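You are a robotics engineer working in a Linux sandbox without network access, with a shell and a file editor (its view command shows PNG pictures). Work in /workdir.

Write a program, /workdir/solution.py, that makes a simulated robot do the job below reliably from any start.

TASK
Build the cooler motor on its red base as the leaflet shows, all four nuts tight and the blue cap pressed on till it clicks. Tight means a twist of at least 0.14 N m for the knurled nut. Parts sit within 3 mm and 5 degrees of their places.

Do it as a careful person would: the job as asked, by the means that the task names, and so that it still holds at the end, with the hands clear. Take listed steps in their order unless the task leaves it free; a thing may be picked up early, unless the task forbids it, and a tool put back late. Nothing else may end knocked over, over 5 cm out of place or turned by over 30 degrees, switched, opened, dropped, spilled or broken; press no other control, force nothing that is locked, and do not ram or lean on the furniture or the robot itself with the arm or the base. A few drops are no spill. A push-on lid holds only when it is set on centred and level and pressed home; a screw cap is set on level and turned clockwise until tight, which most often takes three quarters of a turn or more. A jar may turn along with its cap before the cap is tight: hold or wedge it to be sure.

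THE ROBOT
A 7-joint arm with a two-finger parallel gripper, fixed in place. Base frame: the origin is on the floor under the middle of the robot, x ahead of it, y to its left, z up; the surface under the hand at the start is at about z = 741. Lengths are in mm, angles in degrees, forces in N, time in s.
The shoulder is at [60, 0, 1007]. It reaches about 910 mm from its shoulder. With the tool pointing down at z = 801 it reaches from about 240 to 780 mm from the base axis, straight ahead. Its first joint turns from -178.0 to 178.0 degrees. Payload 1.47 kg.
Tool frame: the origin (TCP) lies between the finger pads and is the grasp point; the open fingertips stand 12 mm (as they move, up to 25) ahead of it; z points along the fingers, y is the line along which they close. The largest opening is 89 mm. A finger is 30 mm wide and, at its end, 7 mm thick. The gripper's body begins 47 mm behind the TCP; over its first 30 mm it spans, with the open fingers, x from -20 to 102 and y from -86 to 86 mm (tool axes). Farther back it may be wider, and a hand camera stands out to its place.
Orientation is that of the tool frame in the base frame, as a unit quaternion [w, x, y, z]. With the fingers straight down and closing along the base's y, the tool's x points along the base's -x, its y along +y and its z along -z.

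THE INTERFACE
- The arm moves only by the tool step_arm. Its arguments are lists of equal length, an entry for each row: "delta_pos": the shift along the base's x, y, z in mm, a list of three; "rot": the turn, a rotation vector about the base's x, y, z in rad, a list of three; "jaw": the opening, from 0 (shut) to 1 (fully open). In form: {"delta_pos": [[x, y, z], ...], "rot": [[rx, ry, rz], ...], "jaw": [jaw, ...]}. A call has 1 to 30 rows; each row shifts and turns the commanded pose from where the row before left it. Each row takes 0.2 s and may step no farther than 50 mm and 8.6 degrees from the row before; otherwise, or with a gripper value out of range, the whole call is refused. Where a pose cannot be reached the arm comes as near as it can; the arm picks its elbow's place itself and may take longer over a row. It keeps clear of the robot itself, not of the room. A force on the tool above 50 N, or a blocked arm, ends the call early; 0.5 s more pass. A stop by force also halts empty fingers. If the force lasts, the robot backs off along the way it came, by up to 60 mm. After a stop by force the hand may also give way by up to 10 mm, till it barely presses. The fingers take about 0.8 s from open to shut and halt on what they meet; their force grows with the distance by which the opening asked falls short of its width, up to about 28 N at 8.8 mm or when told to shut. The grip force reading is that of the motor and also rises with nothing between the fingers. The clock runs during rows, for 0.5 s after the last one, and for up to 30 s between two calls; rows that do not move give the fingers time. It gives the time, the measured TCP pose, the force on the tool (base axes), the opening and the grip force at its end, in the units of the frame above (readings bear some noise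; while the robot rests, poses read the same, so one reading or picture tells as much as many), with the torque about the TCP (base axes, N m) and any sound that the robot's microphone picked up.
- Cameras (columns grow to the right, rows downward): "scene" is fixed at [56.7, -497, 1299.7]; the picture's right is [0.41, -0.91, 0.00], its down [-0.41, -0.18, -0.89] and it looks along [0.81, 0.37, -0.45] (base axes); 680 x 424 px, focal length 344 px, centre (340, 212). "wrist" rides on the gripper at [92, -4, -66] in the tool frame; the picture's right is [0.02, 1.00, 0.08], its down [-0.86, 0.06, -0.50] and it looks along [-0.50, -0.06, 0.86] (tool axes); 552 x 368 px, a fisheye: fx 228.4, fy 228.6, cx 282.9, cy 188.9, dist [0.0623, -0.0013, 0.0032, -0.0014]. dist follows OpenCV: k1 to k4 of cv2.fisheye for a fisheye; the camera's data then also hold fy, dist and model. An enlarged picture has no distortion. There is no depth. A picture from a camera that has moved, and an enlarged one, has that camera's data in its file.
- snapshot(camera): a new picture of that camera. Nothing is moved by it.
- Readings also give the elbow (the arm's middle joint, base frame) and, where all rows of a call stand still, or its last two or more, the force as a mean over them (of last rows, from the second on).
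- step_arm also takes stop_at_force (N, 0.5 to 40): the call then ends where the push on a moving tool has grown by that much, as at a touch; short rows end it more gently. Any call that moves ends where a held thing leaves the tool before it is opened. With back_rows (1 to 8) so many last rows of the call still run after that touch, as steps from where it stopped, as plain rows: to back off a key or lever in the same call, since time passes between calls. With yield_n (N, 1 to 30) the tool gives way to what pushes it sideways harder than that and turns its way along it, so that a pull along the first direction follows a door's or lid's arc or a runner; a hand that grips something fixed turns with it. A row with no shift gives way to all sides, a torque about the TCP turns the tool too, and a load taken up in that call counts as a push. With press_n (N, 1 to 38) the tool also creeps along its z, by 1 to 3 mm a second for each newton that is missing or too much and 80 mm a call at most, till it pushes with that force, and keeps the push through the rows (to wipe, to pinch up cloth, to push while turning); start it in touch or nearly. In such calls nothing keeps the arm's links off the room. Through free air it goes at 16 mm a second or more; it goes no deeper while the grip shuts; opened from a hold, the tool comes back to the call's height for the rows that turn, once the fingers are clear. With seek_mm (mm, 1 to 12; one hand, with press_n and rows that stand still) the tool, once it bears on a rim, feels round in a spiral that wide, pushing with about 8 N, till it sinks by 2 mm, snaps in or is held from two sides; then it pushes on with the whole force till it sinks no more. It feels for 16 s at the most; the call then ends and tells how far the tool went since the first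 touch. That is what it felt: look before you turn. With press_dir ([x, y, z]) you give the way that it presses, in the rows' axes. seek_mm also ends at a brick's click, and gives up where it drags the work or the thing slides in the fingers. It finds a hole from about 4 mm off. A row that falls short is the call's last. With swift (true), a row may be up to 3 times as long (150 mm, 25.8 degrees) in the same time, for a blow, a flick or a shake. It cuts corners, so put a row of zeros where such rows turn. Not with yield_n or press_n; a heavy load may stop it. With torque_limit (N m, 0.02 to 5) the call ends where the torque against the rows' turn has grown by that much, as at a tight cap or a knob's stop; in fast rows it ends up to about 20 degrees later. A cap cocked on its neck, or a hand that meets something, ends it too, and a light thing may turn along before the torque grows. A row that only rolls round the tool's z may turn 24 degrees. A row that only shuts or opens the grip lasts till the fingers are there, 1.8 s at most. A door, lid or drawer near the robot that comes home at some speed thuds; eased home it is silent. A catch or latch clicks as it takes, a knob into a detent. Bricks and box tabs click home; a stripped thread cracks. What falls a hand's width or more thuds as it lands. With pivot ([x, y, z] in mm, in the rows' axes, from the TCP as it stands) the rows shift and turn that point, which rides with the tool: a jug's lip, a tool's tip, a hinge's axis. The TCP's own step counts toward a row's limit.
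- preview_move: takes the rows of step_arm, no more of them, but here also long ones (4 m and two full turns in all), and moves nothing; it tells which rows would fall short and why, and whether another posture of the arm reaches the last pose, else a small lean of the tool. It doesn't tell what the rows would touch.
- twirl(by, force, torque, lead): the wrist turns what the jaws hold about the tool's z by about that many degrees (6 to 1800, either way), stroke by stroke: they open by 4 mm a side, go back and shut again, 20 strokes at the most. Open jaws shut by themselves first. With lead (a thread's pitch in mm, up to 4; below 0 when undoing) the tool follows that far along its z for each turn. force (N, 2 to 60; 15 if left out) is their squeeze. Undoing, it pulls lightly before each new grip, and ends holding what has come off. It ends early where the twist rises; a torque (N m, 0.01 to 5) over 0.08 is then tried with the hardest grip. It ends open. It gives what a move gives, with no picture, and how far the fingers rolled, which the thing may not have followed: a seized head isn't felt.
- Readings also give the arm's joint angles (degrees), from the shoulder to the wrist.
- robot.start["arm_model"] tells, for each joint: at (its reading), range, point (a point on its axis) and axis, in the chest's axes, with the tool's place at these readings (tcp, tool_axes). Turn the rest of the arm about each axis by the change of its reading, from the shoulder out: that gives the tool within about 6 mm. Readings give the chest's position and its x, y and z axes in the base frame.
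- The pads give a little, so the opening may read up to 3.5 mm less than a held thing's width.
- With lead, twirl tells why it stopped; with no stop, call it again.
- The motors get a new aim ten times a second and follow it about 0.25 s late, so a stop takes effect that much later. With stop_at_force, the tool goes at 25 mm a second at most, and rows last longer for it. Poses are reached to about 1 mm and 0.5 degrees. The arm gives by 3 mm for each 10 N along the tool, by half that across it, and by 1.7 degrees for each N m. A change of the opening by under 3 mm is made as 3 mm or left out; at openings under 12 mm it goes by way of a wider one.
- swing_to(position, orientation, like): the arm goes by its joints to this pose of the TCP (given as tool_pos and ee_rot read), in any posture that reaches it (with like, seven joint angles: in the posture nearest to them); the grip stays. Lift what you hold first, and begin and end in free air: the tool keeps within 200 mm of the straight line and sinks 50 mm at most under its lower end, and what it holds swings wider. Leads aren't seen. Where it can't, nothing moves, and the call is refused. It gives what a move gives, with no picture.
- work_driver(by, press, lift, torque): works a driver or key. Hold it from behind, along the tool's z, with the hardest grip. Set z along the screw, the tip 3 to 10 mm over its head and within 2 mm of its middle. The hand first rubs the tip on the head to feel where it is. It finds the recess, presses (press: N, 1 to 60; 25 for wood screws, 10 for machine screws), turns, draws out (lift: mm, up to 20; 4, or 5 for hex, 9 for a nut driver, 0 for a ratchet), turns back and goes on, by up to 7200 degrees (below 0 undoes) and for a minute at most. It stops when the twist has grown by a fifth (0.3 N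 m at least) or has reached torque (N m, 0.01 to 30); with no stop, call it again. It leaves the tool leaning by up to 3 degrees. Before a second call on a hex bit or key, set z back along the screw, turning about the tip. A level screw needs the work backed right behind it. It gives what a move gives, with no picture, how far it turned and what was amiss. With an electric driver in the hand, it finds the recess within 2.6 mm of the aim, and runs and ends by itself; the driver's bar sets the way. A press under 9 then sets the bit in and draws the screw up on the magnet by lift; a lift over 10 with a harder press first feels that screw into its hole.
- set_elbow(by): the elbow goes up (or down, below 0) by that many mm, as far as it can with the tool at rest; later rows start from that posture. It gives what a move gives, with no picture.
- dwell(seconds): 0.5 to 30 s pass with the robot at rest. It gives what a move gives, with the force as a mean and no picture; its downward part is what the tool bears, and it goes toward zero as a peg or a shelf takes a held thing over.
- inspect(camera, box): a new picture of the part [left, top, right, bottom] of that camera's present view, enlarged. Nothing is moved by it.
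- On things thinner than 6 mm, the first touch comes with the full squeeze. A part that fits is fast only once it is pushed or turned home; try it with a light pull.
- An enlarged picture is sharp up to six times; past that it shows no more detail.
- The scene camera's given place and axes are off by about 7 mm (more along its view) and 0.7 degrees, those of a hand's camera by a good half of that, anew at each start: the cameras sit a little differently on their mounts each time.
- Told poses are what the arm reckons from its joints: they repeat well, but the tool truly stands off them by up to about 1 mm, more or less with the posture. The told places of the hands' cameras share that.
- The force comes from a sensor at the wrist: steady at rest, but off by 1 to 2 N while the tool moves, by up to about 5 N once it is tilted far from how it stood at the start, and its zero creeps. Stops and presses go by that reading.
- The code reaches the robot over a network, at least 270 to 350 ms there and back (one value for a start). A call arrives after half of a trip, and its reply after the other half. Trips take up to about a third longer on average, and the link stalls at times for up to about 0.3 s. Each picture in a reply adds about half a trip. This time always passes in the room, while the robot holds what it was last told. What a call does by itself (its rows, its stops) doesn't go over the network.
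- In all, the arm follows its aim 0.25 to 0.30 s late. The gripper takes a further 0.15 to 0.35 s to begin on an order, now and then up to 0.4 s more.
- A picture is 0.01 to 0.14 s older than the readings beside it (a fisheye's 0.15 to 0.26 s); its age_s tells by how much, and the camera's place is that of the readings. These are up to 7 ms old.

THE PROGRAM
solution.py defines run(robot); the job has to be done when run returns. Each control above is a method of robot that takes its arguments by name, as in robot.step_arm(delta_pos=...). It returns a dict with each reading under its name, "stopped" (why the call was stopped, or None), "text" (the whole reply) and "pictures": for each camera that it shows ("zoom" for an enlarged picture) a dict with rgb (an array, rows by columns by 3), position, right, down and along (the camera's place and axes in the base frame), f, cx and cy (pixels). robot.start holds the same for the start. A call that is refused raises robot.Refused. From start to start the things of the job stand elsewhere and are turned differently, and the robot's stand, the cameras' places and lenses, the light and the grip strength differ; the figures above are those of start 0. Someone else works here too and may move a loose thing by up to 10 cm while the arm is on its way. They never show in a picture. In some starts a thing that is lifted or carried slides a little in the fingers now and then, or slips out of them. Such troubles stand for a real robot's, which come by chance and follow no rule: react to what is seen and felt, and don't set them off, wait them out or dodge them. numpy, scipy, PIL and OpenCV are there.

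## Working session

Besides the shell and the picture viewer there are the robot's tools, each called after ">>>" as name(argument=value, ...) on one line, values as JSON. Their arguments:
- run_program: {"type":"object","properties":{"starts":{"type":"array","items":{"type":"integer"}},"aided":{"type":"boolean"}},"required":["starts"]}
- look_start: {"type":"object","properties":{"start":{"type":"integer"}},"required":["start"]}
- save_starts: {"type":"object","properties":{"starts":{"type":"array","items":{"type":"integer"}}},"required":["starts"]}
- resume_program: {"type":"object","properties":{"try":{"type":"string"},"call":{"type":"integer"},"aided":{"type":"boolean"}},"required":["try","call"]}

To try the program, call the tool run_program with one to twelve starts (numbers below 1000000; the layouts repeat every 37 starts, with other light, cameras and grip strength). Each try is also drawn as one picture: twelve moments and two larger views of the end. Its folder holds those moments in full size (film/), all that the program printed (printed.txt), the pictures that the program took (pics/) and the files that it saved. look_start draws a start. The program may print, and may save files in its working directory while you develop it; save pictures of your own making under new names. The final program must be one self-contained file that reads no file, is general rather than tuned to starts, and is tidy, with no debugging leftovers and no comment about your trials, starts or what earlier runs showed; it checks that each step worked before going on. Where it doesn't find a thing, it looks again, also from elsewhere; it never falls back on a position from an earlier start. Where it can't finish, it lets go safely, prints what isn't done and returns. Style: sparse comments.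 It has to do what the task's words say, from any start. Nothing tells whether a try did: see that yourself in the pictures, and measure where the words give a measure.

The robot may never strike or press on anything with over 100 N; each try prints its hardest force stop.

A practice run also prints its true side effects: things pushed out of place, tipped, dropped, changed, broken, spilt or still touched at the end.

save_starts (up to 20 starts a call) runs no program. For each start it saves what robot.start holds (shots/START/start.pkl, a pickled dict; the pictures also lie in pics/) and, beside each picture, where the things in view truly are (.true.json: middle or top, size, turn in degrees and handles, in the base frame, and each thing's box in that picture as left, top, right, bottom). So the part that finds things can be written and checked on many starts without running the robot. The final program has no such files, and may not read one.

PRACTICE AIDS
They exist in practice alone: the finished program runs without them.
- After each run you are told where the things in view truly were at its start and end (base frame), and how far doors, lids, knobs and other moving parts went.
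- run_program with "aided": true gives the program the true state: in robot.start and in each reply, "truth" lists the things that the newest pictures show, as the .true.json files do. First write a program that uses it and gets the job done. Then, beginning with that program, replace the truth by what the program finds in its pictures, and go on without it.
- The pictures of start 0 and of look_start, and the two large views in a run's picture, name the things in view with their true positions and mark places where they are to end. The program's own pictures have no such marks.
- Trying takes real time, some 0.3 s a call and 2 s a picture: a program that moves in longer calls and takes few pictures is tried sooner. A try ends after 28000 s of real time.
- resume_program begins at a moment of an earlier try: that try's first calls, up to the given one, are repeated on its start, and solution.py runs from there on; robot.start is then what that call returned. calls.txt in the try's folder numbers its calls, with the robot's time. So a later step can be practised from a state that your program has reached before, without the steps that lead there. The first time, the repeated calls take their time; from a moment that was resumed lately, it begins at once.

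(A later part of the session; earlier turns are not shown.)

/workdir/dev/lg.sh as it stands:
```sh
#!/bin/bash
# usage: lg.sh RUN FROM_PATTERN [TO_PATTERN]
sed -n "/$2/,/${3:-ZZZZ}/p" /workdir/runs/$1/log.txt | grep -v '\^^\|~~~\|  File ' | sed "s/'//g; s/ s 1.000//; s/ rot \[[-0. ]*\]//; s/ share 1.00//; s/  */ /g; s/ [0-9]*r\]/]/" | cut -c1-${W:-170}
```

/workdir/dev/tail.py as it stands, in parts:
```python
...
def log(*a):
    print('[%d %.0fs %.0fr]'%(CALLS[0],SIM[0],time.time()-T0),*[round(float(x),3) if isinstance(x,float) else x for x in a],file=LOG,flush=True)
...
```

View /workdir/runs/023_start9/film.png

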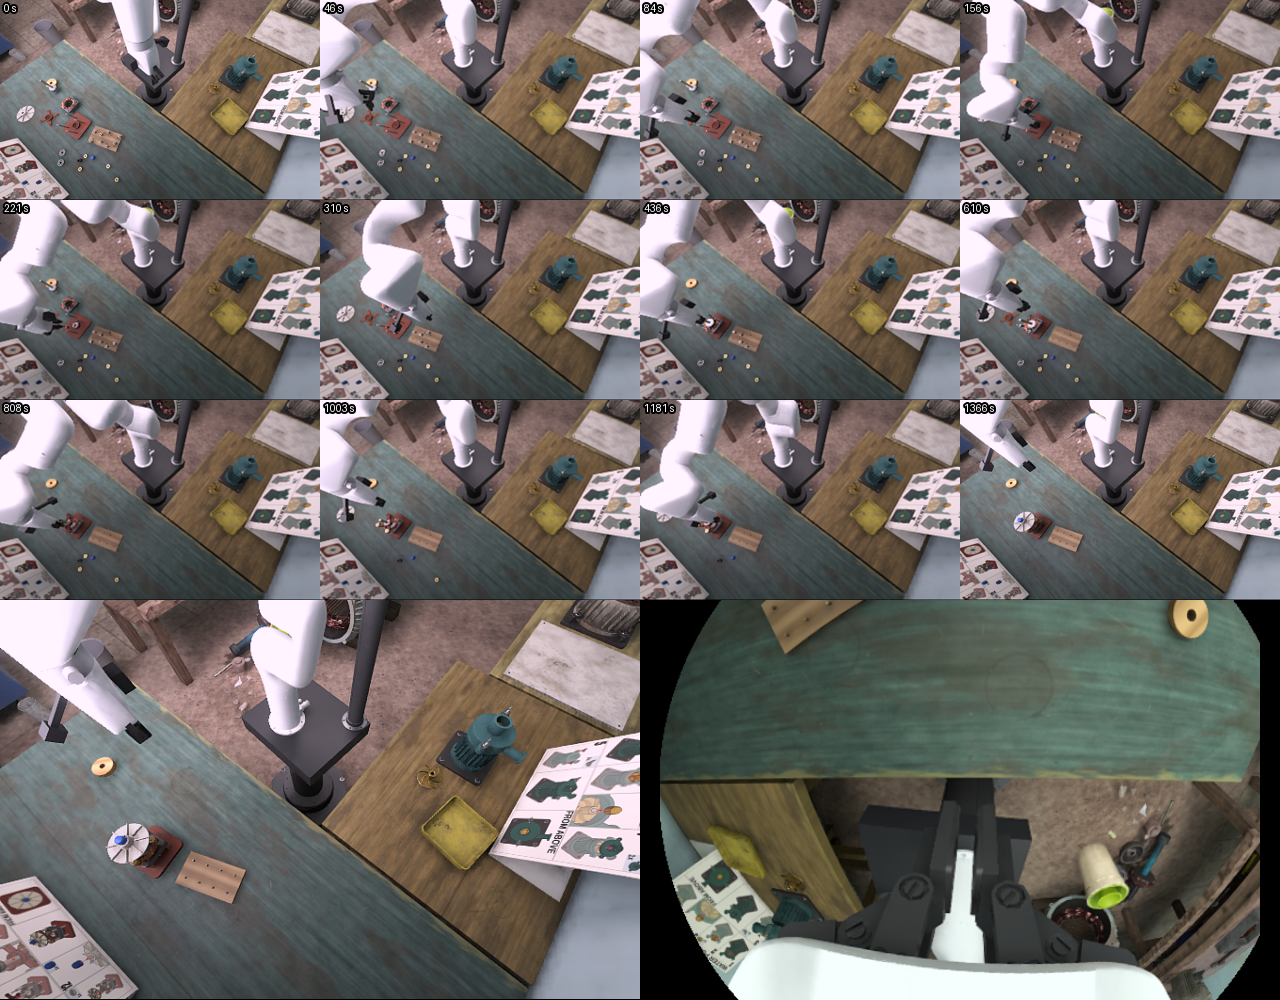

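```bash
cd /workdir && W=220 dev/lg.sh 023_start10 '^\[8[0-9] ' '^\[11[0-9] '; sed -n 88,100p runs/023_start10/calls.txt | cut -c1-400
```

```text
[80 159s] down 21.8 24.588 [0.67 0.43] [-3. 0.5 4.1]
[81 160s] push [-2.8 0.4 7.8] [653.7 -85.9 783. ] [-2.34 0.2 -5.78]
[82 162s] push [ 0.9 -0.1 8.5] [653.5 -85.8 782.9] [-3.77 0.34 -7.92]
[83 163s] push [-1.2 0. 11.9] [653.5 -85.8 782.9] [-4.27 0.42 -9.67]
[84 164s] PUSHED 23.553
[90 173s] push [-1.5 0.2 5.1] [653.5 -86.2 788.4] [-1.99 0.18 -3.9 ]
[91 175s] push [-0.4 -0.1 10. ] [653.4 -86.3 788.1] [-4.07 0.6 -7.6 ]
[92 176s] push [ 0.3 0.4 15.6] [653. -86.2 787.7] [ -6.25 0.82 -13.2 ]
[93 177s] push [-1.4 0.5 23.7] [652.8 -86.1 787.6] [ -8.45 1.2 -19.1 ]
[94 179s] push [-1.3 -0.5 30.7] [652.5 -86.1 787.4] [-11.19 1.73 -24.9 ]
[95 180s] push [-1.2 -0.1 37.9] [652.4 -86.1 787.5] [-14.05 1.96 -31. ]
[96 181s] * {stopped: stopped in row 2: the force on the tool passed its limit at 72 N (the }
[101 187s] #10 fitted bearing score 0.51 d(tool) [-0.19 -0.55 -0.68]
[101 187s] seat 23.553 0.222 0.664 
[102 189s] ===== lower spacer 3 201 MB
[102 189s] pick spacer [629.04 90.08 740.18] 0 8.995 0 0.0 11.88 fit
[104 194s] #11 spot spacer score 0.55 d(tool) [ 0.47 -0.53 0. ]
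[108 201s] #12 spot spacer score 0.65 d(tool) [-1.19 -0.44 0. ]
[109 204s] grip 11.1 27.7 [ 0. -0.2 0.2] [-1.11 0.02 40.76]
[110 204s] #13 hand spacer score 0.74 share 0.70 d(tool) [-0.81 0.12 -0.63] rot [ 0.02 -1.33 -0. ]
88 170.4 s step_arm
89 172.1 s step_arm
90 173.4 s step_arm
91 174.8 s step_arm
92 176.0 s step_arm
93 177.4 s step_arm
94 178.6 s step_arm
95 179.9 s step_arm
96 181.2 s step_arm
97 182.2 s step_arm
98 183.5 s step_arm
99 184.9 s step_arm
100 187.2 s step_arm
```

```bash
cd /workdir && W=200 dev/lg.sh 023_start1 '===== rotor' '===== upper sp'; echo;  W=200 dev/lg.sh 023_start6 '===== rotor' '===== upper sp'
```

```text
[216 460s] ===== rotor None 196 MB
[216 460s] pick rotor [ 547.8 -328.86 771.23] 100 -29.027 0 0 11.867 move
[218 465s] #43 spot rotor score 0.66 share 0.92 d(tool) [0.24 1.64 0. ] rot [-0. 0. -1.07]
[222 473s] #44 spot rotor score 0.51 share 0.59 d(tool) [ 0.33 -2.36 -0. ] rot [ 0. -0. 0.05]
[223 475s] grip 11.3 28.2 [-0.8 0.3 0.3] [-63.68 0. 0.33]
[224 475s] #45 hand rotor score 0.43 share 0.51 d(tool) [ 0.05 0.44 -0.11] rot [-0. 0.03 -0. ]
[224 475s] carry [70 70 70 70 70 70 70 70 70 70 70 70 70]
[227 484s] #46 hand rotor score 0.65 share 0.51 d(tool) [ 0.12 -0.28 -0.24] rot [-0. -0.11 -0. ]
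[228 488s] set down [ 655.14 -424.63 771.23] [ 0.97 -0.52 0.18] [-44.7, 56.3, 19.1, 67.0, -18.4, 59.6, -141.1] [ 0.2 -0.8 -2.3]
[229 489s] pick rotor [ 655.14 -424.63 771.23] 100 -63.003 55 -15 11.867 right
[233 500s] #47 spot rotor score 0.78 share 0.79 d(tool) [0.56 0.59 0.79] rot [-0.67 -0. 0.47]
[238 509s] #48 spot rotor score 0.45 share 0.99 d(tool) [0.08 0.21 0.12] rot [-0.22 -0. 0.15]
[239 511s] grip 11.6 27.8 [-1.5 0.1 0.5] [44.47 0. 67.25]
[240 511s] #49 hand rotor score 0.49 d(tool) [-0.56 -0.3 0.55] rot [-0.01 -0.93 -0. ]
[240 511s] carry [ 76 76 84 98 107 112 118 118 116 116]
[242 518s] #50 hand rotor score 0.43 d(tool) [-1.37 0.21 0.77] rot [0. 0.3 0. ]
[243 518s] #51 hand rotor score 0.47 d(tool) [-1.18 0.07 1.64] rot [-0.01 -4.44 0. ]
[243 518s] SLID [-1.18 0.07 1.64] [-0.01 -4.44 0. ] 0.469 0.487
[243 518s] carry [112 112 112 112]
[245 526s] set down [ 485.34 -279.41 743.42] [-0.54 0.4 1.24] [-40.2, 58.4, 8.2, 53.8, -0.3, 108.7, 10.3] [ 0.7 -0.6 -3. ]
[247 530s] * {out of reach, approached as far as the arm can: row 4 (row 4: the arm is stretched; short by 12.0 mm and 0.0 degrees)}
[248 531s] * {out of reach, approached as far as the arm can: row 2 (row 2: the arm is stretched; short by 8.0 mm and 0.0 degrees)}
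[249 532s] * {out of reach, approached as far as the arm can: row 2 (row 2: the arm is stretched; short by 8.0 mm and 0.0 degrees)}
[250 533s] * {out of reach, approached as far as the arm can: row 2 (row 2: the arm is stretched; short by 8.0 mm and 0.0 degrees)}
[250 533s] TROUBLE the arm does not reach its goal
[269 560s] things [(board, 603, 161, 0.71), (stand, 485, -279, 0.74), (fan, 778, -321, 0.96), (bracket, 687, -220, 0.82), (rotor, 485, -279, 0.73), (bearing, 790, 81, 0.93), (nut, 748, -22, 0.95), (nu
[269 560s] pick rotor [ 485.31 -278.85 743.52] 0 -33.251 0 0.0 11.867 fit
[272 581s] #52 spot rotor score 0.82 d(tool) [0.28 0.4 0. ] rot [-0. -0. 0.01]
[276 589s] #53 spot rotor score 0.70 d(tool) [-0.43 0.2 0. ]
[277 591s] grip 11.6 28.5 [-0.4 -0.7 -0.2] [ -0.67 -0.1 120.09]
[278 591s] #54 hand rotor score 0.71 share 0.90 d(tool) [ 0.25 -0.04 -0.36] rot [-0.19 -0.2 -0. ]
[278 591s] carry [150 150 150 145 145 145 145 163 207 251 295]
[280 598s] #55 base score 0.71 d(tool) [ 0.03 -0.29 0. ] rot [-0. -0. -0.05]
[281 598s] #56 hand rotor score 0.69 share 0.90 d(tool) [ 0.36 -0. -0.09] rot [-0.01 0.11 0. ]
[283 604s] down 46.0 46.13 [ 0.31 -0.17] [0.6 0.1 0.5]
[284 607s] down 26.0 25.919 [-0.24 -0.07] [0.1 0.1 0.6]
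[285 608s] down 18.9 20.003 [ 0.46 -0.07] [0.3 0. 1.9]
[288 612s] #57 fitted rotor score 0.55 d(tool) [ 0. 0.06 -2.26]
[288 612s] seat 20.003 None 2.265 
[297 628s] #58 fitted rotor score 0.53 d(tool) [-0.01 0.43 -3.36]
[297 628s] seat 52.0 -0.612 3.355 
[298 630s] ===== upper spacer 0 196 MB

[276 576s] ===== rotor None 204 MB
[276 576s] pick rotor [ 551.9 -375.69 760.1 ] 100 -35.068 0 0 11.658 move
[278 581s] #51 spot rotor score 0.58 share 0.94 d(tool) [ 0.78 -0.01 -0. ] rot [-0. -0. -0.49]
[282 588s] #52 spot rotor score 0.47 share 0.59 d(tool) [-2.51 0.36 -0. ] rot [-0. 0. 0.58]
[283 590s] grip 11.2 28.0 [ 0.5 -0.7 0. ] [-65.42 -0. 1.43]
[284 590s] #53 hand rotor score 0.37 share 0.51 d(tool) [-0.23 0.57 0.25] rot [-0. 0.11 -0. ]
[284 590s] carry [71 71 71 71 71 71 71 71 71 71 71 71 71]
[287 600s] #54 hand rotor score 0.59 share 0.52 d(tool) [-0.39 -0.42 0.1 ] rot [-0. -0.02 0. ]
[288 604s] set down [ 651.88 -468.86 760.1 ] [ 0.43 -0.1 0.21] [-46.2, 63.5, 20.2, 55.5, -20.1, 63.8, -141.7] [ 0.9 -0.5 -1.8]
[289 605s] pick rotor [ 651.88 -468.86 760.1 ] 100 -65.996 55 -15 11.658 right
[293 616s] #55 spot rotor score 0.81 share 0.75 d(tool) [-0.92 -0.37 -1.3 ] rot [-0.19 0. 0.13]
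[298 624s] #56 spot rotor score 0.47 d(tool) [ 0.16 -0.47 0.23] rot [ 0.65 -0. -0.46]
[299 626s] grip 11.2 28.5 [ 0.9 -0.3 0. ] [43.03 -0. 66.12]
[300 626s] #57 hand rotor score 0.42 d(tool) [-0.67 -0.04 -0.36] rot [ 0.02 0.27 -0. ]
[300 626s] carry [ 76 76 84 97 106 111 116 116 114 114]
[302 633s] #58 hand rotor score 0.47 d(tool) [-0.06 -0.42 0.08] rot [ 0.08 -0.2 -0. ]
[303 638s] set down [ 488.75 -344.03 732.8 ] [0.48 0.99 0.46] [-61.9, 63.2, 21.2, 53.6, 10.6, 99.9, 41.7] [ 0.8 -0.4 -2.5]
[305 641s] * {out of reach, approached as far as the arm can: row 4 (row 4: the arm is stretched; short by 8.0 mm and 0.0 degrees)}
[306 642s] * {out of reach, approached as far as the arm can: row 2 (row 2: the arm is stretched; short by 5.0 mm and 0.0 degrees)}
[307 644s] * {out of reach, approached as far as the arm can: row 2 (row 2: the arm is stretched; short by 5.0 mm and 0.0 degrees)}
[308 645s] * {out of reach, approached as far as the arm can: row 2 (row 2: the arm is stretched; short by 4.0 mm and 0.0 degrees)}
[308 645s] TROUBLE the arm does not reach its goal
[327 671s] things [(board, 575, 113, 0.85), (stand, 489, -343, 0.69), (fan, 641, -249, 0.67), (bracket, 820, -314, 0.84), (rotor, 489, -343, 0.65), (bearing, 774, 168, 0.94), (nut, 703, 212, 0.96), (n
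[327 671s] pick rotor [ 488.59 -342.92 732.9 ] 0 -38.664 0 0.0 11.658 fit
[330 697s] #59 spot rotor score 0.80 d(tool) [ 0.5 -0.41 -0. ] rot [ 0. -0. 0.01]
[335 706s] #60 spot rotor score 0.63 d(tool) [-1.26 -0.44 0.01]
[336 709s] grip 11.2 28.0 [ 0.9 -0.1 0.1] [ -0.62 0.1 118.82]
[337 709s] #61 hand rotor score 0.67 share 0.89 d(tool) [ 0.44 -0.17 -0.37] rot [-0.03 -0.18 -0. ]
[337 709s] carry [149 149 149 144 144 144 144 144 184 228 272]
[339 716s] #62 base score 0.71 d(tool) [-0.38 0.18 0. ] rot [0. 0. 0.03]
[340 716s] #63 hand rotor score 0.47 share 0.93 d(tool) [-0.31 -0.24 0.83] rot [-0.04 -0.87 -0. ]
[341 716s] #64 hand rotor score 0.53 share 0.89 d(tool) [ 3.21 -0.07 -0.58] rot [ 0.06 -0.59 -0. ]
[341 716s] SLID [ 3.21 -0.07 -0.58] [ 0.06 -0.59 -0. ] 0.529 0.673
[343 723s] down 46.0 46.352 [ 0.55 -0.72] [-0.3 -0.2 0.3]
[344 725s] down 26.0 39.642 [1.4 0.11] [ 0.9 -0.3 2.1]
[345 727s] push [1.1 0.1 6.9] [615.4 -75.4 889.5] [-2.04 -0.07 -4. ]
[346 728s] push [ 2. -0.3 10.3] [616. -75.3 889.3] [-3.16 -0.02 -6.67]
[347 729s] PUSHED 39.528
[349 731s] #65 hand rotor score 0.58 share 0.89 d(tool) [-1.9 0.25 0. ] rot [-0.05 -1.01 0. ]
[350 731s] #66 hand rotor score 0.69 share 0.90 d(tool) [-3.4 0.16 2.06] rot [-0.09 -0.28 0. ]
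[350 731s] SLID [-3.4 0.16 2.06] [-0.09 -0.28 0. ] 0.692 0.529
[352 736s] down 46.0 45.575 [0.15 0.43] [0.4 0.3 0.3]
[353 738s] down 26.0 26.007 [-0.1 -0.43] [-0.3 0.6 -0.1]
[354 740s] down 18.9 20.789 [ 0. -0.23] [-0.6 0.4 3.5]
[357 744s] #67 fitted rotor score 0.51 d(tool) [ 0.03 0.05 -2.61]
[357 744s] seat 20.789 None 2.61 
[366 760s] #68 fitted rotor score 0.42 d(tool) [0.01 0.08 0.31]
[366 760s] seat 52.0 -0.742 -0.305 
[367 762s] ===== upper spacer 2 204 MB
```

```bash
cd /workdir && W=260 dev/lg.sh 023_start6 '^\[42[0-9] ' '^\[52[0-9] '
```

```text
[420 865s] #88 hand spacer score 0.71 share 0.81 d(tool) [-0.07 0. -0.06] rot [ 0.03 -0.29 -0. ]
[422 872s] down 97.8 98.016 [-0.48 -0.12] [-0.1 -0.8 -0.4]
[423 874s] down 77.8 77.948 [-0.33 -0.27] [-0.6 -2.4 -1. ]
[424 877s] down 55.7 56.869 [-0.43 -0.17] [-0.6 -3. 0.7]
[427 880s] #89 fitted spacer score 0.58 d(tool) [ 0.18 -1. 0.34]
[427 880s] seat 56.869 None -0.344 
[428 882s] ===== upper spacer 0 204 MB
[428 882s] pick spacer [579.32 -32.97 744.45] 0 126.367 0 -11 12.256 move
[430 890s] #90 spot spacer score 0.68 d(tool) [ 0.57 0.61 -0. ] rot [-0. 0. 0.01]
[434 898s] #91 spot spacer score 0.64 d(tool) [-1.05 -0.59 -0. ]
[435 900s] grip 11.5 27.5 [0.9 0.1 0.3] [-12.76 0.01 40.31]
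[436 900s] #92 hand spacer score 0.62 share 0.71 d(tool) [-0.04 -0.32 0.14] rot [-0.03 -0.04 0. ]
[436 900s] carry [156 156 156 141 119 91 91 79 68 65 65 65]
[439 909s] #93 hand spacer score 0.12 share 0.71 d(tool) [-1.26 -0.04 -0.53] rot [-0.01 0.03 0. ]
[440 909s] #94 hand spacer score 0.28 share 0.56 d(tool) [-12.37 -4.56 10.45] rot [ 0.02 -5.03 -0.01]
[440 909s] SLID [-12.37 -4.56 10.45] [ 0.02 -5.03 -0.01] 0.276 0.618
[441 913s] set down [500. 0. 731.8] [0.1 0. 0.54] [4.9, 16.4, -4.8, 132.7, 2.8, 30.7, -2.3] [0.2 0.1 0.3]
[442 915s] pick spacer [500. 0. 731.8] 0 0.0 0 0.0 12.256 fit
[444 919s] #95 spot spacer score 0.16 d(tool) [-5.47 -4.71 0. ]
[444 919s] TROUBLE the spacer is not where it was
[463 944s] things [(board, 575, 111, 0.94), (stand, 488, -342, 0.97), (fan, 641, -248, 0.66), (bracket, 821, -314, 0.84), (bearing, 773, 167, 0.91), (nut, 703, 212, 0.96), (nut, 690, 128, 0.94), (nut, 678, 72, 0.93), (nut, 749, -4, 0.93), (cap, 732, 175, 0.58)
[463 944s] pick spacer [513.6 -0.11 738.02] 90 359.266 0 0 12.256 move
[466 969s] #96 spot spacer score 0.68 d(tool) [0.49 0.04 0. ] rot [ 0. 0. -0.26]
[470 977s] #97 spot spacer score 0.67 d(tool) [ 0.51 -0.35 -0. ] rot [0. 0. 1.3]
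[471 979s] grip 11.5 28.1 [0.6 0.1 0.1] [13.03 0. 20.05]
[472 979s] #98 hand spacer score 0.20 share 0.67 d(tool) [-0.02 -0.67 -0.07] rot [0. 0.35 0. ]
[472 979s] carry [79 79 79 79 51 51 51 51]
[474 985s] #99 hand spacer score 0.61 share 0.59 d(tool) [ 0.62 -1.48 -0.51] rot [ 0. -0.44 0. ]
[475 985s] #100 hand spacer score 0.52 share 0.67 d(tool) [-8.52 0.03 9.06] rot [ 0. -11.39 -0. ]
[475 985s] SLID [ 0.62 -1.48 -0.51] [ 0. -0.44 0. ] 0.605 0.197
[475 985s] carry [51]
[477 991s] set down [769.35 74.56 738.02] [ 0.48 -0.04 1.11] [4.9, 62.5, 1.8, 55.2, -1.6, 62.2, 0.3] [1.2 0.1 0.9]
[478 993s] pick spacer [769.35 74.56 738.02] 90 6.0 55 -15 12.256 right
[480 998s] #101 spot spacer score 0.83 d(tool) [-0.49 3.11 -0.68] rot [ 0.05 0. -0.04]
[484 1006s] #102 spot spacer score 0.54 d(tool) [-0.2 -0.33 -0.29] rot [-0.04 0. 0.03]
[485 1008s] grip 11.5 27.7 [ 0.8 -0.2 -0.3] [-0.51 -0. 36.85]
[486 1008s] #103 hand spacer score 0.68 share 0.60 d(tool) [ 2.45 -0.1 -1.58] rot [ 0.04 -0.28 -0. ]
[486 1008s] carry [57 57 58 59 60 60 60 60 58 57 57]
[488 1015s] #104 hand spacer score 0.13 share 0.69 d(tool) [-7.8 0.99 5.38] rot [ 0.01 0.04 -0. ]
[489 1015s] #105 hand spacer score -0.00 share 0.64 d(tool) [-125.37 -6.7 87.84] rot [ 0. 0.03 -0. ]
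[489 1015s] SLID [-7.8 0.99 5.38] [ 0.01 0.04 -0. ] 0.132 0.684
[490 1019s] set down [644.67 260.31 731.8 ] [0.82 0.36 0.94] [50.9, 64.4, -26.8, 60.4, -8.3, 71.8, -64.4] [ 0.7 -0.1 1. ]
[491 1021s] pick spacer [644.67 260.31 731.8 ] 0 24.0 0 0.0 12.256 fit
[494 1029s] #106 spot spacer score 0.69 d(tool) [ 1.31 0.32 -0. ]
[498 1036s] #107 spot spacer score 0.63 d(tool) [-1.45 -0.37 -0. ] rot [ 0. -0. -0.01]
[499 1038s] grip 12.0 28.0 [ 0.6 -0.1 -0.3] [-1.47 0.04 40.35]
[500 1038s] #108 hand spacer score 0.72 share 0.75 d(tool) [ 0.26 -0.37 -0.42] rot [-0.08 -0.89 -0. ]
[500 1038s] carry [ 65 65 72 72 72 72 89 111 111 111 149 193]
[503 1047s] #109 base score 0.72 share 0.99 d(tool) [-0.42 1.55 -0. ] rot [ 0. -0. -1.11]
[504 1047s] #110 stud score 0.74 d(tool) [ 0.49 -0.08 0. ] s 0.997
[505 1047s] #111 hand spacer score 0.69 share 0.75 d(tool) [ 0.03 0.02 -0.09] rot [ 0.02 -0.12 0. ]
[507 1054s] down 97.8 97.8 [ 0.01 -0.1 ] [-0.1 0.1 0.3]
[508 1056s] down 77.8 77.731 [-0.24 0.02] [ 0. -0.3 0.1]
[509 1059s] down 55.7 56.553 [-0.44 0.02] [-0.3 -0.6 0.6]
[512 1062s] #112 fitted spacer score 0.59 d(tool) [ 0.18 -0.37 0.04]
[512 1062s] seat 56.553 None -0.039 
[513 1064s] ===== bracket None 204 MB
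[513 1064s] pick bracket [ 820.82 -313.88 731.8 ] 0 -12.419 35 -12.5 40.256 move
[515 1070s] #113 spot bracket score 0.71 d(tool) [-0.73 0.16 -0.51] rot [ 0.01 -0. -0.01]
[519 1077s] #114 spot bracket score 0.72 share 0.81 d(tool) [ 0.18 -0.46 0.12] rot [-0.04 0. 0.06]
[520 1079s] grip 40.0 27.8 [ 0.8 -0.6 -0.1] [-17.73 0. 31.26]
```

```bash
cd /workdir && cat > dev/pp.py <<'EOF'
import glob,re,sys
for f in sorted(glob.glob('runs/02*/log.txt')+glob.glob('runs/019*/log.txt')):
    name=None; cur=[]
    for l in open(f):
        if '=====' in l: name=' '.join(l.split('=====')[1].split()[:2]); cur=[]
        elif 'PUSHED' in l: cur=[]
        elif ' push ' in l:
            v=[float(x) for x in re.findall(r'-?\d+\.\d*',l.split('push')[1])]; cur.append((v[2],v[5]))
        elif '] seat' in l and cur and any(k in name for k in sys.argv[1:]):
            g=l.split('seat')[1].split()
            if g[1]=='None': continue
            top=cur[-1][1]-float(g[1])
            print(f.split('/')[1],name[:7],g[0][:4],' '.join('%.0f:%.1f'%(a,z-top) for a,z in cur),' '.join(g[3:])[:20]); cur=[]
EOF
python3 dev/pp.py bearing; python3 dev/pp.py cap
```

```text
021_start14 lower b 24.0 5:5.3 9:5.1 18:4.9 17:0.9 26:-0.2 34:-0.3 42:-0.3 
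021_start14 upper b 141. 5:51.0 9:50.9 11:47.6 12:41.5 12:35.1 12:29.4 12:23.5 12:17.7 12:11.5 12:6.1 12:0.2 22:0.2 29:0.1 36:-0.1 
021_start15 lower b 24.0 6:5.4 10:5.4 16:4.9 19:2.9 25:0.5 34:-0.0 40:-0.0 40:-0.0 42:-0.0 
021_start15 upper b 144. 5:53.6 10:53.6 17:53.5 20:50.6 22:46.2 22:40.3 22:34.9 22:28.1 22:22.3 22:16.1 22:10.3 25:6.3 24:0.2 33:0.1 41:-0.7 42:-0.3 
021_start19 lower b 24.0 4:5.5 9:5.5 16:5.2 19:2.6 23:0.6 31:0.2 38:0.2 40:0.2 
021_start19 upper b 144. 4:55.6 9:55.5 14:53.8 20:53.5 23:50.9 26:48.3 26:42.3 26:36.1 26:30.0 26:23.6 26:17.2 26:11.1 26:5.6 27:0.5 35:0.4 39:0.4 
021_start25 lower b 24.0 6:5.6 9:5.4 12:2.8 16:-0.5 25:-0.5 32:-0.5 39:-0.4 41:-0.4 
021_start25 upper b 144. 5:57.0 9:56.9 14:55.0 21:54.9 25:52.0 27:48.6 28:42.9 28:37.2 28:30.8 28:24.6 28:19.5 28:12.9 28:7.1 28:0.8 35:-0.2 40:-0.3 42:-0.3 
021_start5 lower b 24.7 5:5.7 12:5.7 18:5.4 22:2.8 27:-0.2 36:-0.2 41:-0.3 42:-0.3 
021_start5 upper b 143. 5:53.7 10:53.6 18:53.5 21:50.6 21:45.1 22:39.0 22:33.2 22:27.2 22:21.5 22:15.9 22:9.2 22:3.1 27:0.1 35:0.1 41:0.1 43:0.1 
021_start7 lower b 23.8 6:5.5 11:5.5 18:5.2 23:2.6 26:0.1 37:0.0 41:0.0 43:0.0 
021_start7 upper b 143. 5:53.8 11:53.7 18:53.5 22:50.4 22:44.8 22:38.3 22:32.6 22:26.4 22:21.4 22:15.5 23:9.0 22:3.2 27:0.4 37:0.3 41:0.2 
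021_start8 lower b 24.2 6:5.3 10:5.2 17:5.0 21:2.6 26:0.2 35:0.1 41:0.1 41:0.1 
021_start8 upper b 144. 5:56.2 10:56.1 15:54.0 22:53.8 25:50.9 26:46.0 27:40.2 26:33.6 26:28.3 26:21.6 26:16.5 26:9.7 26:3.5 30:0.2 38:0.1 41:0.1 
023_start1 lower b 24.0 6:5.4 10:5.0 15:2.8 20:0.1 30:-0.1 36:-0.1 42:-0.1 
023_start1 upper b 142. 5:53.9 11:53.8 14:50.6 14:45.2 15:39.1 15:33.1 15:27.4 15:22.0 15:15.2 15:9.3 15:3.8 19:-0.1 28:-0.2 36:-0.3 42:-0.4 
023_start10 lower b 23.5 5:1.1 10:0.8 16:0.4 24:0.3 31:0.1 38:0.2 
023_start10 upper b 143. 5:51.9 10:51.8 13:48.8 14:42.8 14:37.0 14:31.4 14:26.2 14:19.6 14:13.4 14:7.8 22:7.4 30:7.3 36:7.3 41:7.2 
023_start10 upper b 96.5 5:7.3 10:7.2 16:6.8 16:1.5 22:0.2 31:0.0 36:0.0 43:-0.1 
023_start6 lower b 24.2 6:5.6 12:5.4 15:2.6 19:-0.2 28:-0.2 35:-0.2 42:-0.2 
023_start6 upper b 142. 4:52.8 9:52.5 12:48.5 12:42.8 12:36.5 12:31.3 12:24.3 12:19.2 12:13.1 12:6.4 12:1.1 20:-0.1 29:-0.2 36:-0.2 41:-0.2 42:-0.4 
023_start9 lower b 24.2 5:4.9 11:4.3 13:2.6 19:-0.2 28:-0.2 35:-0.2 41:-0.2 44:-0.2 
023_start9 upper b 143. 5:52.3 10:52.2 13:48.5 13:42.9 13:36.8 13:30.8 13:25.1 13:19.4 13:13.0 13:7.1 13:1.0 21:0.5 29:0.4 37:0.4 42:-0.5 
021_start14 cap Non 139. 5:1.1 9:1.0 16:0.0 24:-0.1 30:-0.1 37:-0.2 40:-0.2 42:-0.2 snap
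021_start15 cap Non 139. 5:1.8 10:1.7 17:1.1 23:0.4 30:0.3 37:0.2 39:0.2 43:0.2 snap
021_start19 cap Non 139. 4:1.9 9:1.8 16:1.6 22:1.5 27:0.6 34:0.5 39:0.5 snap
021_start25 cap Non 139. 5:1.4 9:1.3 16:1.2 22:-0.3 29:-0.4 35:-0.5 41:-0.5 snap
021_start5 cap Non 139. 5:1.5 10:1.4 18:1.3 24:0.3 32:0.2 40:0.1 40:-0.1 41:-0.1 snap
021_start7 cap Non 139. 6:1.3 11:1.2 18:1.0 25:-0.1 32:-0.2 38:-0.3 42:-0.3 snap
021_start8 cap Non 140. 6:1.7 10:1.7 17:1.5 24:1.3 30:0.4 38:0.4 40:0.3 42:0.3 snap
023_start1 cap Non 140. 6:1.2 11:1.0 19:0.9 25:-0.3 33:-0.3 40:-0.4 41:-0.2 42:-0.2 snap
023_start10 cap Non 140. 5:1.4 10:1.5 16:1.3 24:1.2 30:-0.1 34:-0.1 43:-0.2 snap
023_start6 cap Non 139. 5:1.0 10:0.9 17:-0.0 23:-0.0 32:-0.1 38:-0.3 42:-0.3 snap
023_start9 cap Non 140. 5:2.1 10:2.0 18:1.8 24:0.9 30:0.8 37:0.7 42:0.7 snap
```

```bash
cd /workdir && python3 dev/nn.py 023 6:92,93,94,95,98,99,103,104 && cat dev/nn.py && sed -n 1,250p src/b_fit.py
```

```text
exec(open('/workdir/dev/notes.py').read())
ims=[]
for a in sys.argv[2:]:
    s,ids=a.split(':'); N=load_notes(sys.argv[1]+'_start'+s)
    for i in map(int,ids.split(',')):
        tag,v,sh,f,g=N[i]; im=draw(v,sh,f,330,True)
        cv2.putText(im,'%s:%d %s %.2f'%(s,i,tag,f.score),(4,14),0,0.45,(255,255,0),1); ims.append(im)
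sheet(ims,min(len(ims),5))

# ---------------------------------------------------------------- pictures and edge fitting

def sample(image, uv):
    uv = np.asarray(uv, np.float32)
    return cv2.remap(image, uv[..., 0], uv[..., 1], cv2.INTER_LINEAR, borderMode=cv2.BORDER_CONSTANT)


class View:
    """An enlarged wrist picture, with the pose of the tool and of the camera on it."""

    def __init__(self, picture, tool, mount, width):
        self.rgb = np.asarray(picture["rgb"], np.uint8)
        self.f = picture["f"]
        self.c = np.array([picture["cx"], picture["cy"]]) - 0.5
        self.tool, self.mount, self.width = tool, mount, width

    @property
    def camera(self):
        return self.tool @ self.mount

    def corrected(self, mount, slant):
        view = copy.copy(self)
        view.tool, view.mount = slanted(self.tool, slant), mount
        return view

    def project(self, points):
        q = self.camera.inverse()(points)
        return self.c + self.f * q[..., :2] / np.maximum(q[..., 2:], 1.0)

    def ray(self, uv):
        q = (np.asarray(uv, float) - self.c) / self.f
        return unit(np.concatenate([q, np.ones_like(q[..., :1])], -1)) @ self.camera.R.T

    def on_plane(self, uv, z):
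        d, eye = self.ray(uv), self.camera.p
        return eye + d * (z - eye[2]) / np.minimum(d[..., 2:], -0.05)

    def pixels_per_mm(self, point):
        return self.f / max(self.camera.inverse()(point)[2], 1.0)

    def shows(self, points, margin=3):
        """Which points lie in the picture and not behind the hand."""
        uv = self.project(points)
        seen = np.all((uv > margin) & (uv < np.array(self.rgb.shape[1::-1]) - 1 - margin), axis=-1)
        local = self.tool.inverse()(points)
        for low, high in hand_boxes(self.width):
            seen &= ~behind_box(self.mount.p, local, low, high)
        return seen

    def response(self, uv, normal, sign, blur):
        """The slope across edges at uv (edges by samples): as it is, and as a share of the whole slope."""
        gx, gy, strength = slopes(self, max(1.0, round(blur * 2) / 2))
        g = sample(gx, uv) * normal[:, None, :1] + sample(gy, uv) * normal[:, None, 1:]
        value = np.sqrt((g * g).mean(-1))
        wrong = np.einsum("ijk,ik->ij", g, sign) > 0
        value = np.where(wrong, -value, value)
        return value, value / np.maximum(sample(strength, uv), 0.1)


@lru_cache(maxsize=3)
def slopes(view, blur):
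    soft = cv2.GaussianBlur(view.rgb.astype(np.float32), (0, 0), blur)
    gx = cv2.Scharr(soft, cv2.CV_32F, 1, 0, scale=1 / 32)
    gy = cv2.Scharr(soft, cv2.CV_32F, 0, 1, scale=1 / 32)
    grey = np.full((1, 3), 1 / 3, np.float32)
    floor = (0.5 + 0.012 * cv2.transform(soft, grey)) * float(1.5 / np.hypot(blur, 1.1))
    return gx, gy, np.sqrt(cv2.transform(gx * gx + gy * gy, grey) + floor ** 2)


def behind_box(eye, points, low, high):
    d = points - eye
    d = np.where(np.abs(d) < 1e-9, 1e-9, d)
    a, b = (low - eye) / d, (high - eye) / d
    near, far = np.minimum(a, b).max(-1), np.maximum(a, b).min(-1)
    return (near < far) & (far > 0) & (near < 1)


def behind_cylinder(eye, points, x, y, r, z0, z1):
    d = points - eye
    e = eye[:2] - (x, y)
    a, b = (d[:, :2] ** 2).sum(1) + 1e-9, d[:, :2] @ e
    disc = b * b - a * (e @ e - r * r)
    root = np.sqrt(np.maximum(disc, 0))
    dz = np.where(np.abs(d[:, 2]) < 1e-9, 1e-9, d[:, 2])
    t0, t1 = (z0 - eye[2]) / dz, (z1 - eye[2]) / dz
    near = np.maximum((-b - root) / a, np.minimum(t0, t1))
    far = np.minimum((-b + root) / a, np.maximum(t0, t1))
    return (disc > 0) & (near < far) & (far > 0) & (near < 1)


def finger_tip(width):
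    """How far the fingertips stand ahead of the TCP at this opening."""
    return float(np.sqrt(55.0 ** 2 - (width / 2 - 8.9) ** 2) - 29.5)


def hand_boxes(width):
    """Pads, finger backs and linkage as boxes in the tool frame."""
    h, tip = width / 2, finger_tip(width)
    side = [(15.5, h, h + 7.5, tip - 41, tip), (9, h + 7, h + 15, tip - 41, tip - 6),
            (15.5, h + 2, h + 20, tip - 56, tip - 41), (8, h + 18, h + 33, tip - 66, tip - 50),
            (8, h + 18, min(h + 51, 88), -85, tip - 62)]
    return [(np.array([-x, min(k * y0, k * y1), z0]), np.array([x, max(k * y0, k * y1), z1]))
            for x, y0, y1, z0, z1 in side for k in (1, -1)]


# An edge's sign is the way that the colour changes from its outer to its inner side.
BRIGHT, DARK, ANY = (1, 1, 1), (-1, -1, -1), (0, 0, 0)
RED, NOT_RED, BLUE, YELLOW = (1, -1, 0), (-1, 1, 0), (-1, 0, 1), (1, 1, -2)


def ring(r, z, sign, at=(0, 0), n=40, arc=(0, 360)):
    """Edge samples are rows of point, tangent, outward direction and sign."""
    a = np.radians(arc[0] + (np.arange(n) + 0.5) * (arc[1] - arc[0]) / n)
    out = np.stack([np.cos(a), np.sin(a), 0 * a], 1)
    return np.hstack([out * r + (*at, z), np.cross(UP, out), out, np.tile(sign, (n, 1))])


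def line(p, q, out, sign, n=10):
    p, q = np.array(p, float), np.array(q, float)
    t = (np.arange(n)[:, None] + 0.5) / n
    return np.hstack([p + t * (q - p), np.tile([*unit(q - p), *out, *sign], (n, 1))])


def repeated(count, *edges):
    edges = np.vstack(edges)
    return np.vstack([np.hstack([edges[:, i:i + 3] @ turn(UP, 360 * k / count).T for i in (0, 3, 6)]
                                + [edges[:, 9:]]) for k in range(count)])


class Shape:
    """Edges of a thing, cylinders whose outlines show (walls) and cylinders that hide edges (solids).

    A soft shape is shaded towards its outline instead of ending at a sharp edge.
    """

    def __init__(self, edges, walls=(), solids=(), soft=False):
        self.edges, self.walls, self.solids, self.soft = np.vstack(edges), list(walls), list(solids), soft
        self.middle = np.array([0, 0, np.median(self.edges[:, 2])])

    def seen_in(self, view, pose):
        eye = pose.inverse()(view.camera.p)
        rows = [self.edges]
        for x, y, r, z0, z1, sign in self.walls:
            d = eye[:2] - (x, y)
            if norm(d) > r + 0.15 * abs(eye[2] - z1):
                for k in (1, -1):
                    out = along(heading(d) + k * np.degrees(np.arccos(r / norm(d))))
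                    rows.append(line(out * r + (x, y, z0), out * r + (x, y, z1), out, sign))
        rows = np.vstack(rows)
        for x, y, r, z0, z1 in self.solids:
            rows = rows[~behind_cylinder(eye, rows[:, :3], x, y, r - 0.15, z0 + 0.15, z1 - 0.15)]
        total = max(len(rows), 1)
        rows = rows[view.shows(pose(rows[:, :3] + 0.4 * rows[:, 6:9]))]
        points = pose(rows[:, :3])
        uv = view.project(points)
        tangent = unit(view.project(points + 0.1 * rows[:, 3:6] @ pose.R.T) - uv)
        normal = np.stack([-tangent[:, 1], tangent[:, 0]], 1)
        outward = view.project(points + 0.1 * rows[:, 6:9] @ pose.R.T) - uv
        normal *= np.where((normal * outward).sum(1) < 0, -1, 1)[:, None]
        return points, uv, normal.astype(np.float32), rows[:, 9:].astype(np.float32), len(rows) / total


def search(view, shape, poses, reach):
    """The best of these poses, each also shifted in the picture by up to reach mm, and its score."""
    best = -1.0, poses[0]
    for pose in poses:
        middle = pose(shape.middle)
        span = reach * view.pixels_per_mm(middle)
        step = max(1.5, span / 20)
        _, uv, normal, sign, share = shape.seen_in(view, pose)
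        if len(uv) < 8:
            continue
        grid = np.arange(-int(span / step), int(span / step) + 1) * step
        shifts = np.stack(np.meshgrid(grid, grid), -1).reshape(-1, 2)
        scores = view.response(uv[:, None] + shifts, normal, sign, 0.6 * step)[1].mean(0) * min(1, share / 0.5)
        k = int(scores.argmax())
        if scores[k] > best[0]:
            found = view.on_plane(view.project(middle) + shifts[k], middle[2])
            best = float(scores[k]), pose.shifted(found - middle)
    return best


def edge_offsets(view, uv, normal, sign, reach):
    """For each edge sample, how many pixels along its normal the picture's edge lies, and how clear it is."""
    t = np.linspace(-reach, reach, 2 * int(min(reach * 2, 14)) + 1)
    value, share = view.response(uv[:, None] + t[:, None] * normal[:, None], normal, sign, reach / 6)
    peak = (value[:, 1:-1] >= value[:, :-2]) & (value[:, 1:-1] > value[:, 2:]) & (value[:, 1:-1] > 0)
    merit = np.sqrt(np.abs(value)) * share ** 2 * np.exp(-(t / reach) ** 2)
    k = (merit[:, 1:-1] * peak).argmax(1) + 1
    i = np.arange(len(uv))
    a, b, c = value[i, k - 1], value[i, k], value[i, k + 1]
    fine = np.clip(0.5 * (a - c) / np.minimum(a - 2 * b + c, -1e-6), -1, 1)
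    return t[k] + fine * (t[1] - t[0]), peak[i, k - 1] * np.clip(share[i, k], 0, 1) ** 4


def soft_score(view, shape, pose):
    """How well the picture's slopes agree with the outline on all of its sides."""
    _, uv, normal, sign, _ = shape.seen_in(view, pose)
    if len(uv) < 8:
        return 0.0
    blur = 0.4 * view.pixels_per_mm(pose(shape.middle))
    agree = np.clip(view.response(uv[:, None], normal, sign, blur)[1], 0, 1) ** 3
    return float(agree.mean() - norm(((agree - agree.mean()) * normal).mean(0)))


def fit(views, shape, start, sigma, frame=np.eye(3), reach=1.0):
    """Moves the shape onto the pictures' edges. sigma limits shift (mm), turn (degrees) and scale, in frame's axes.

    The pose that comes back has a score: the share of its visible edges that were found.
    """
    sigma = np.maximum(np.array(sigma, float) * [1, 1, 1, *np.radians([1, 1, 1]), 1], 1e-7)
    pose, total = Pose(start.p, start.R, start.s), np.zeros(7)
    for scale in (1, 1, 0.6, 0.35, 0.2, 0.1, 0):
        middle = pose(shape.middle)
        rows, errors, weights, limits, shares = [], [], [], [], []
        for view in views:
            points, uv, normal, sign, share = shape.seen_in(view, pose)
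            shares.append(share)
            if len(uv) < 8:
                continue
            density = view.pixels_per_mm(middle)
            window = max(2.5, 0.3 * density, reach * scale * density)
            error, weight = edge_offsets(view, uv, normal, sign, window)
            g = np.stack([((view.project(points + 0.1 * e) - uv) * normal).sum(1) * 10 for e in np.eye(3)], 1)
            arm = points - middle
            rows.append(np.hstack([g @ frame, np.cross(arm, g) @ frame, (g * arm).sum(1, keepdims=True)]))
            errors.append(error), weights.append(weight), limits.append(np.full(len(uv), window))
        if not rows:
            return pose
        J, error, weight, window = np.vstack(rows) * sigma, *map(np.concatenate, (errors, weights, limits))
        x = np.zeros(7)
        for soft in (0.6, 0.3, 0.2, 0.2):
            w = weight / (1 + ((error - J @ x) / (soft * window)) ** 2) ** 2
            x = np.linalg.solve(J.T @ (J * w[:, None]) + np.eye(7), J.T @ (w * error) - total)
        left = (error - J @ x) / window
        total += x
        x *= sigma
        R, s = from_rotvec(frame @ x[3:6]) @ pose.R, pose.s * (1 + x[6])
        pose = Pose(middle + frame @ x[:3] - s * R @ shape.middle, R, s)
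        pose.score = float(np.mean(np.sqrt(weight) * np.exp(-(left / 0.55) ** 2)))
        pose.share = float(np.mean(shares))
    if shape.soft:
        pose.score = soft_score(views[0], shape, pose)
    return pose
```

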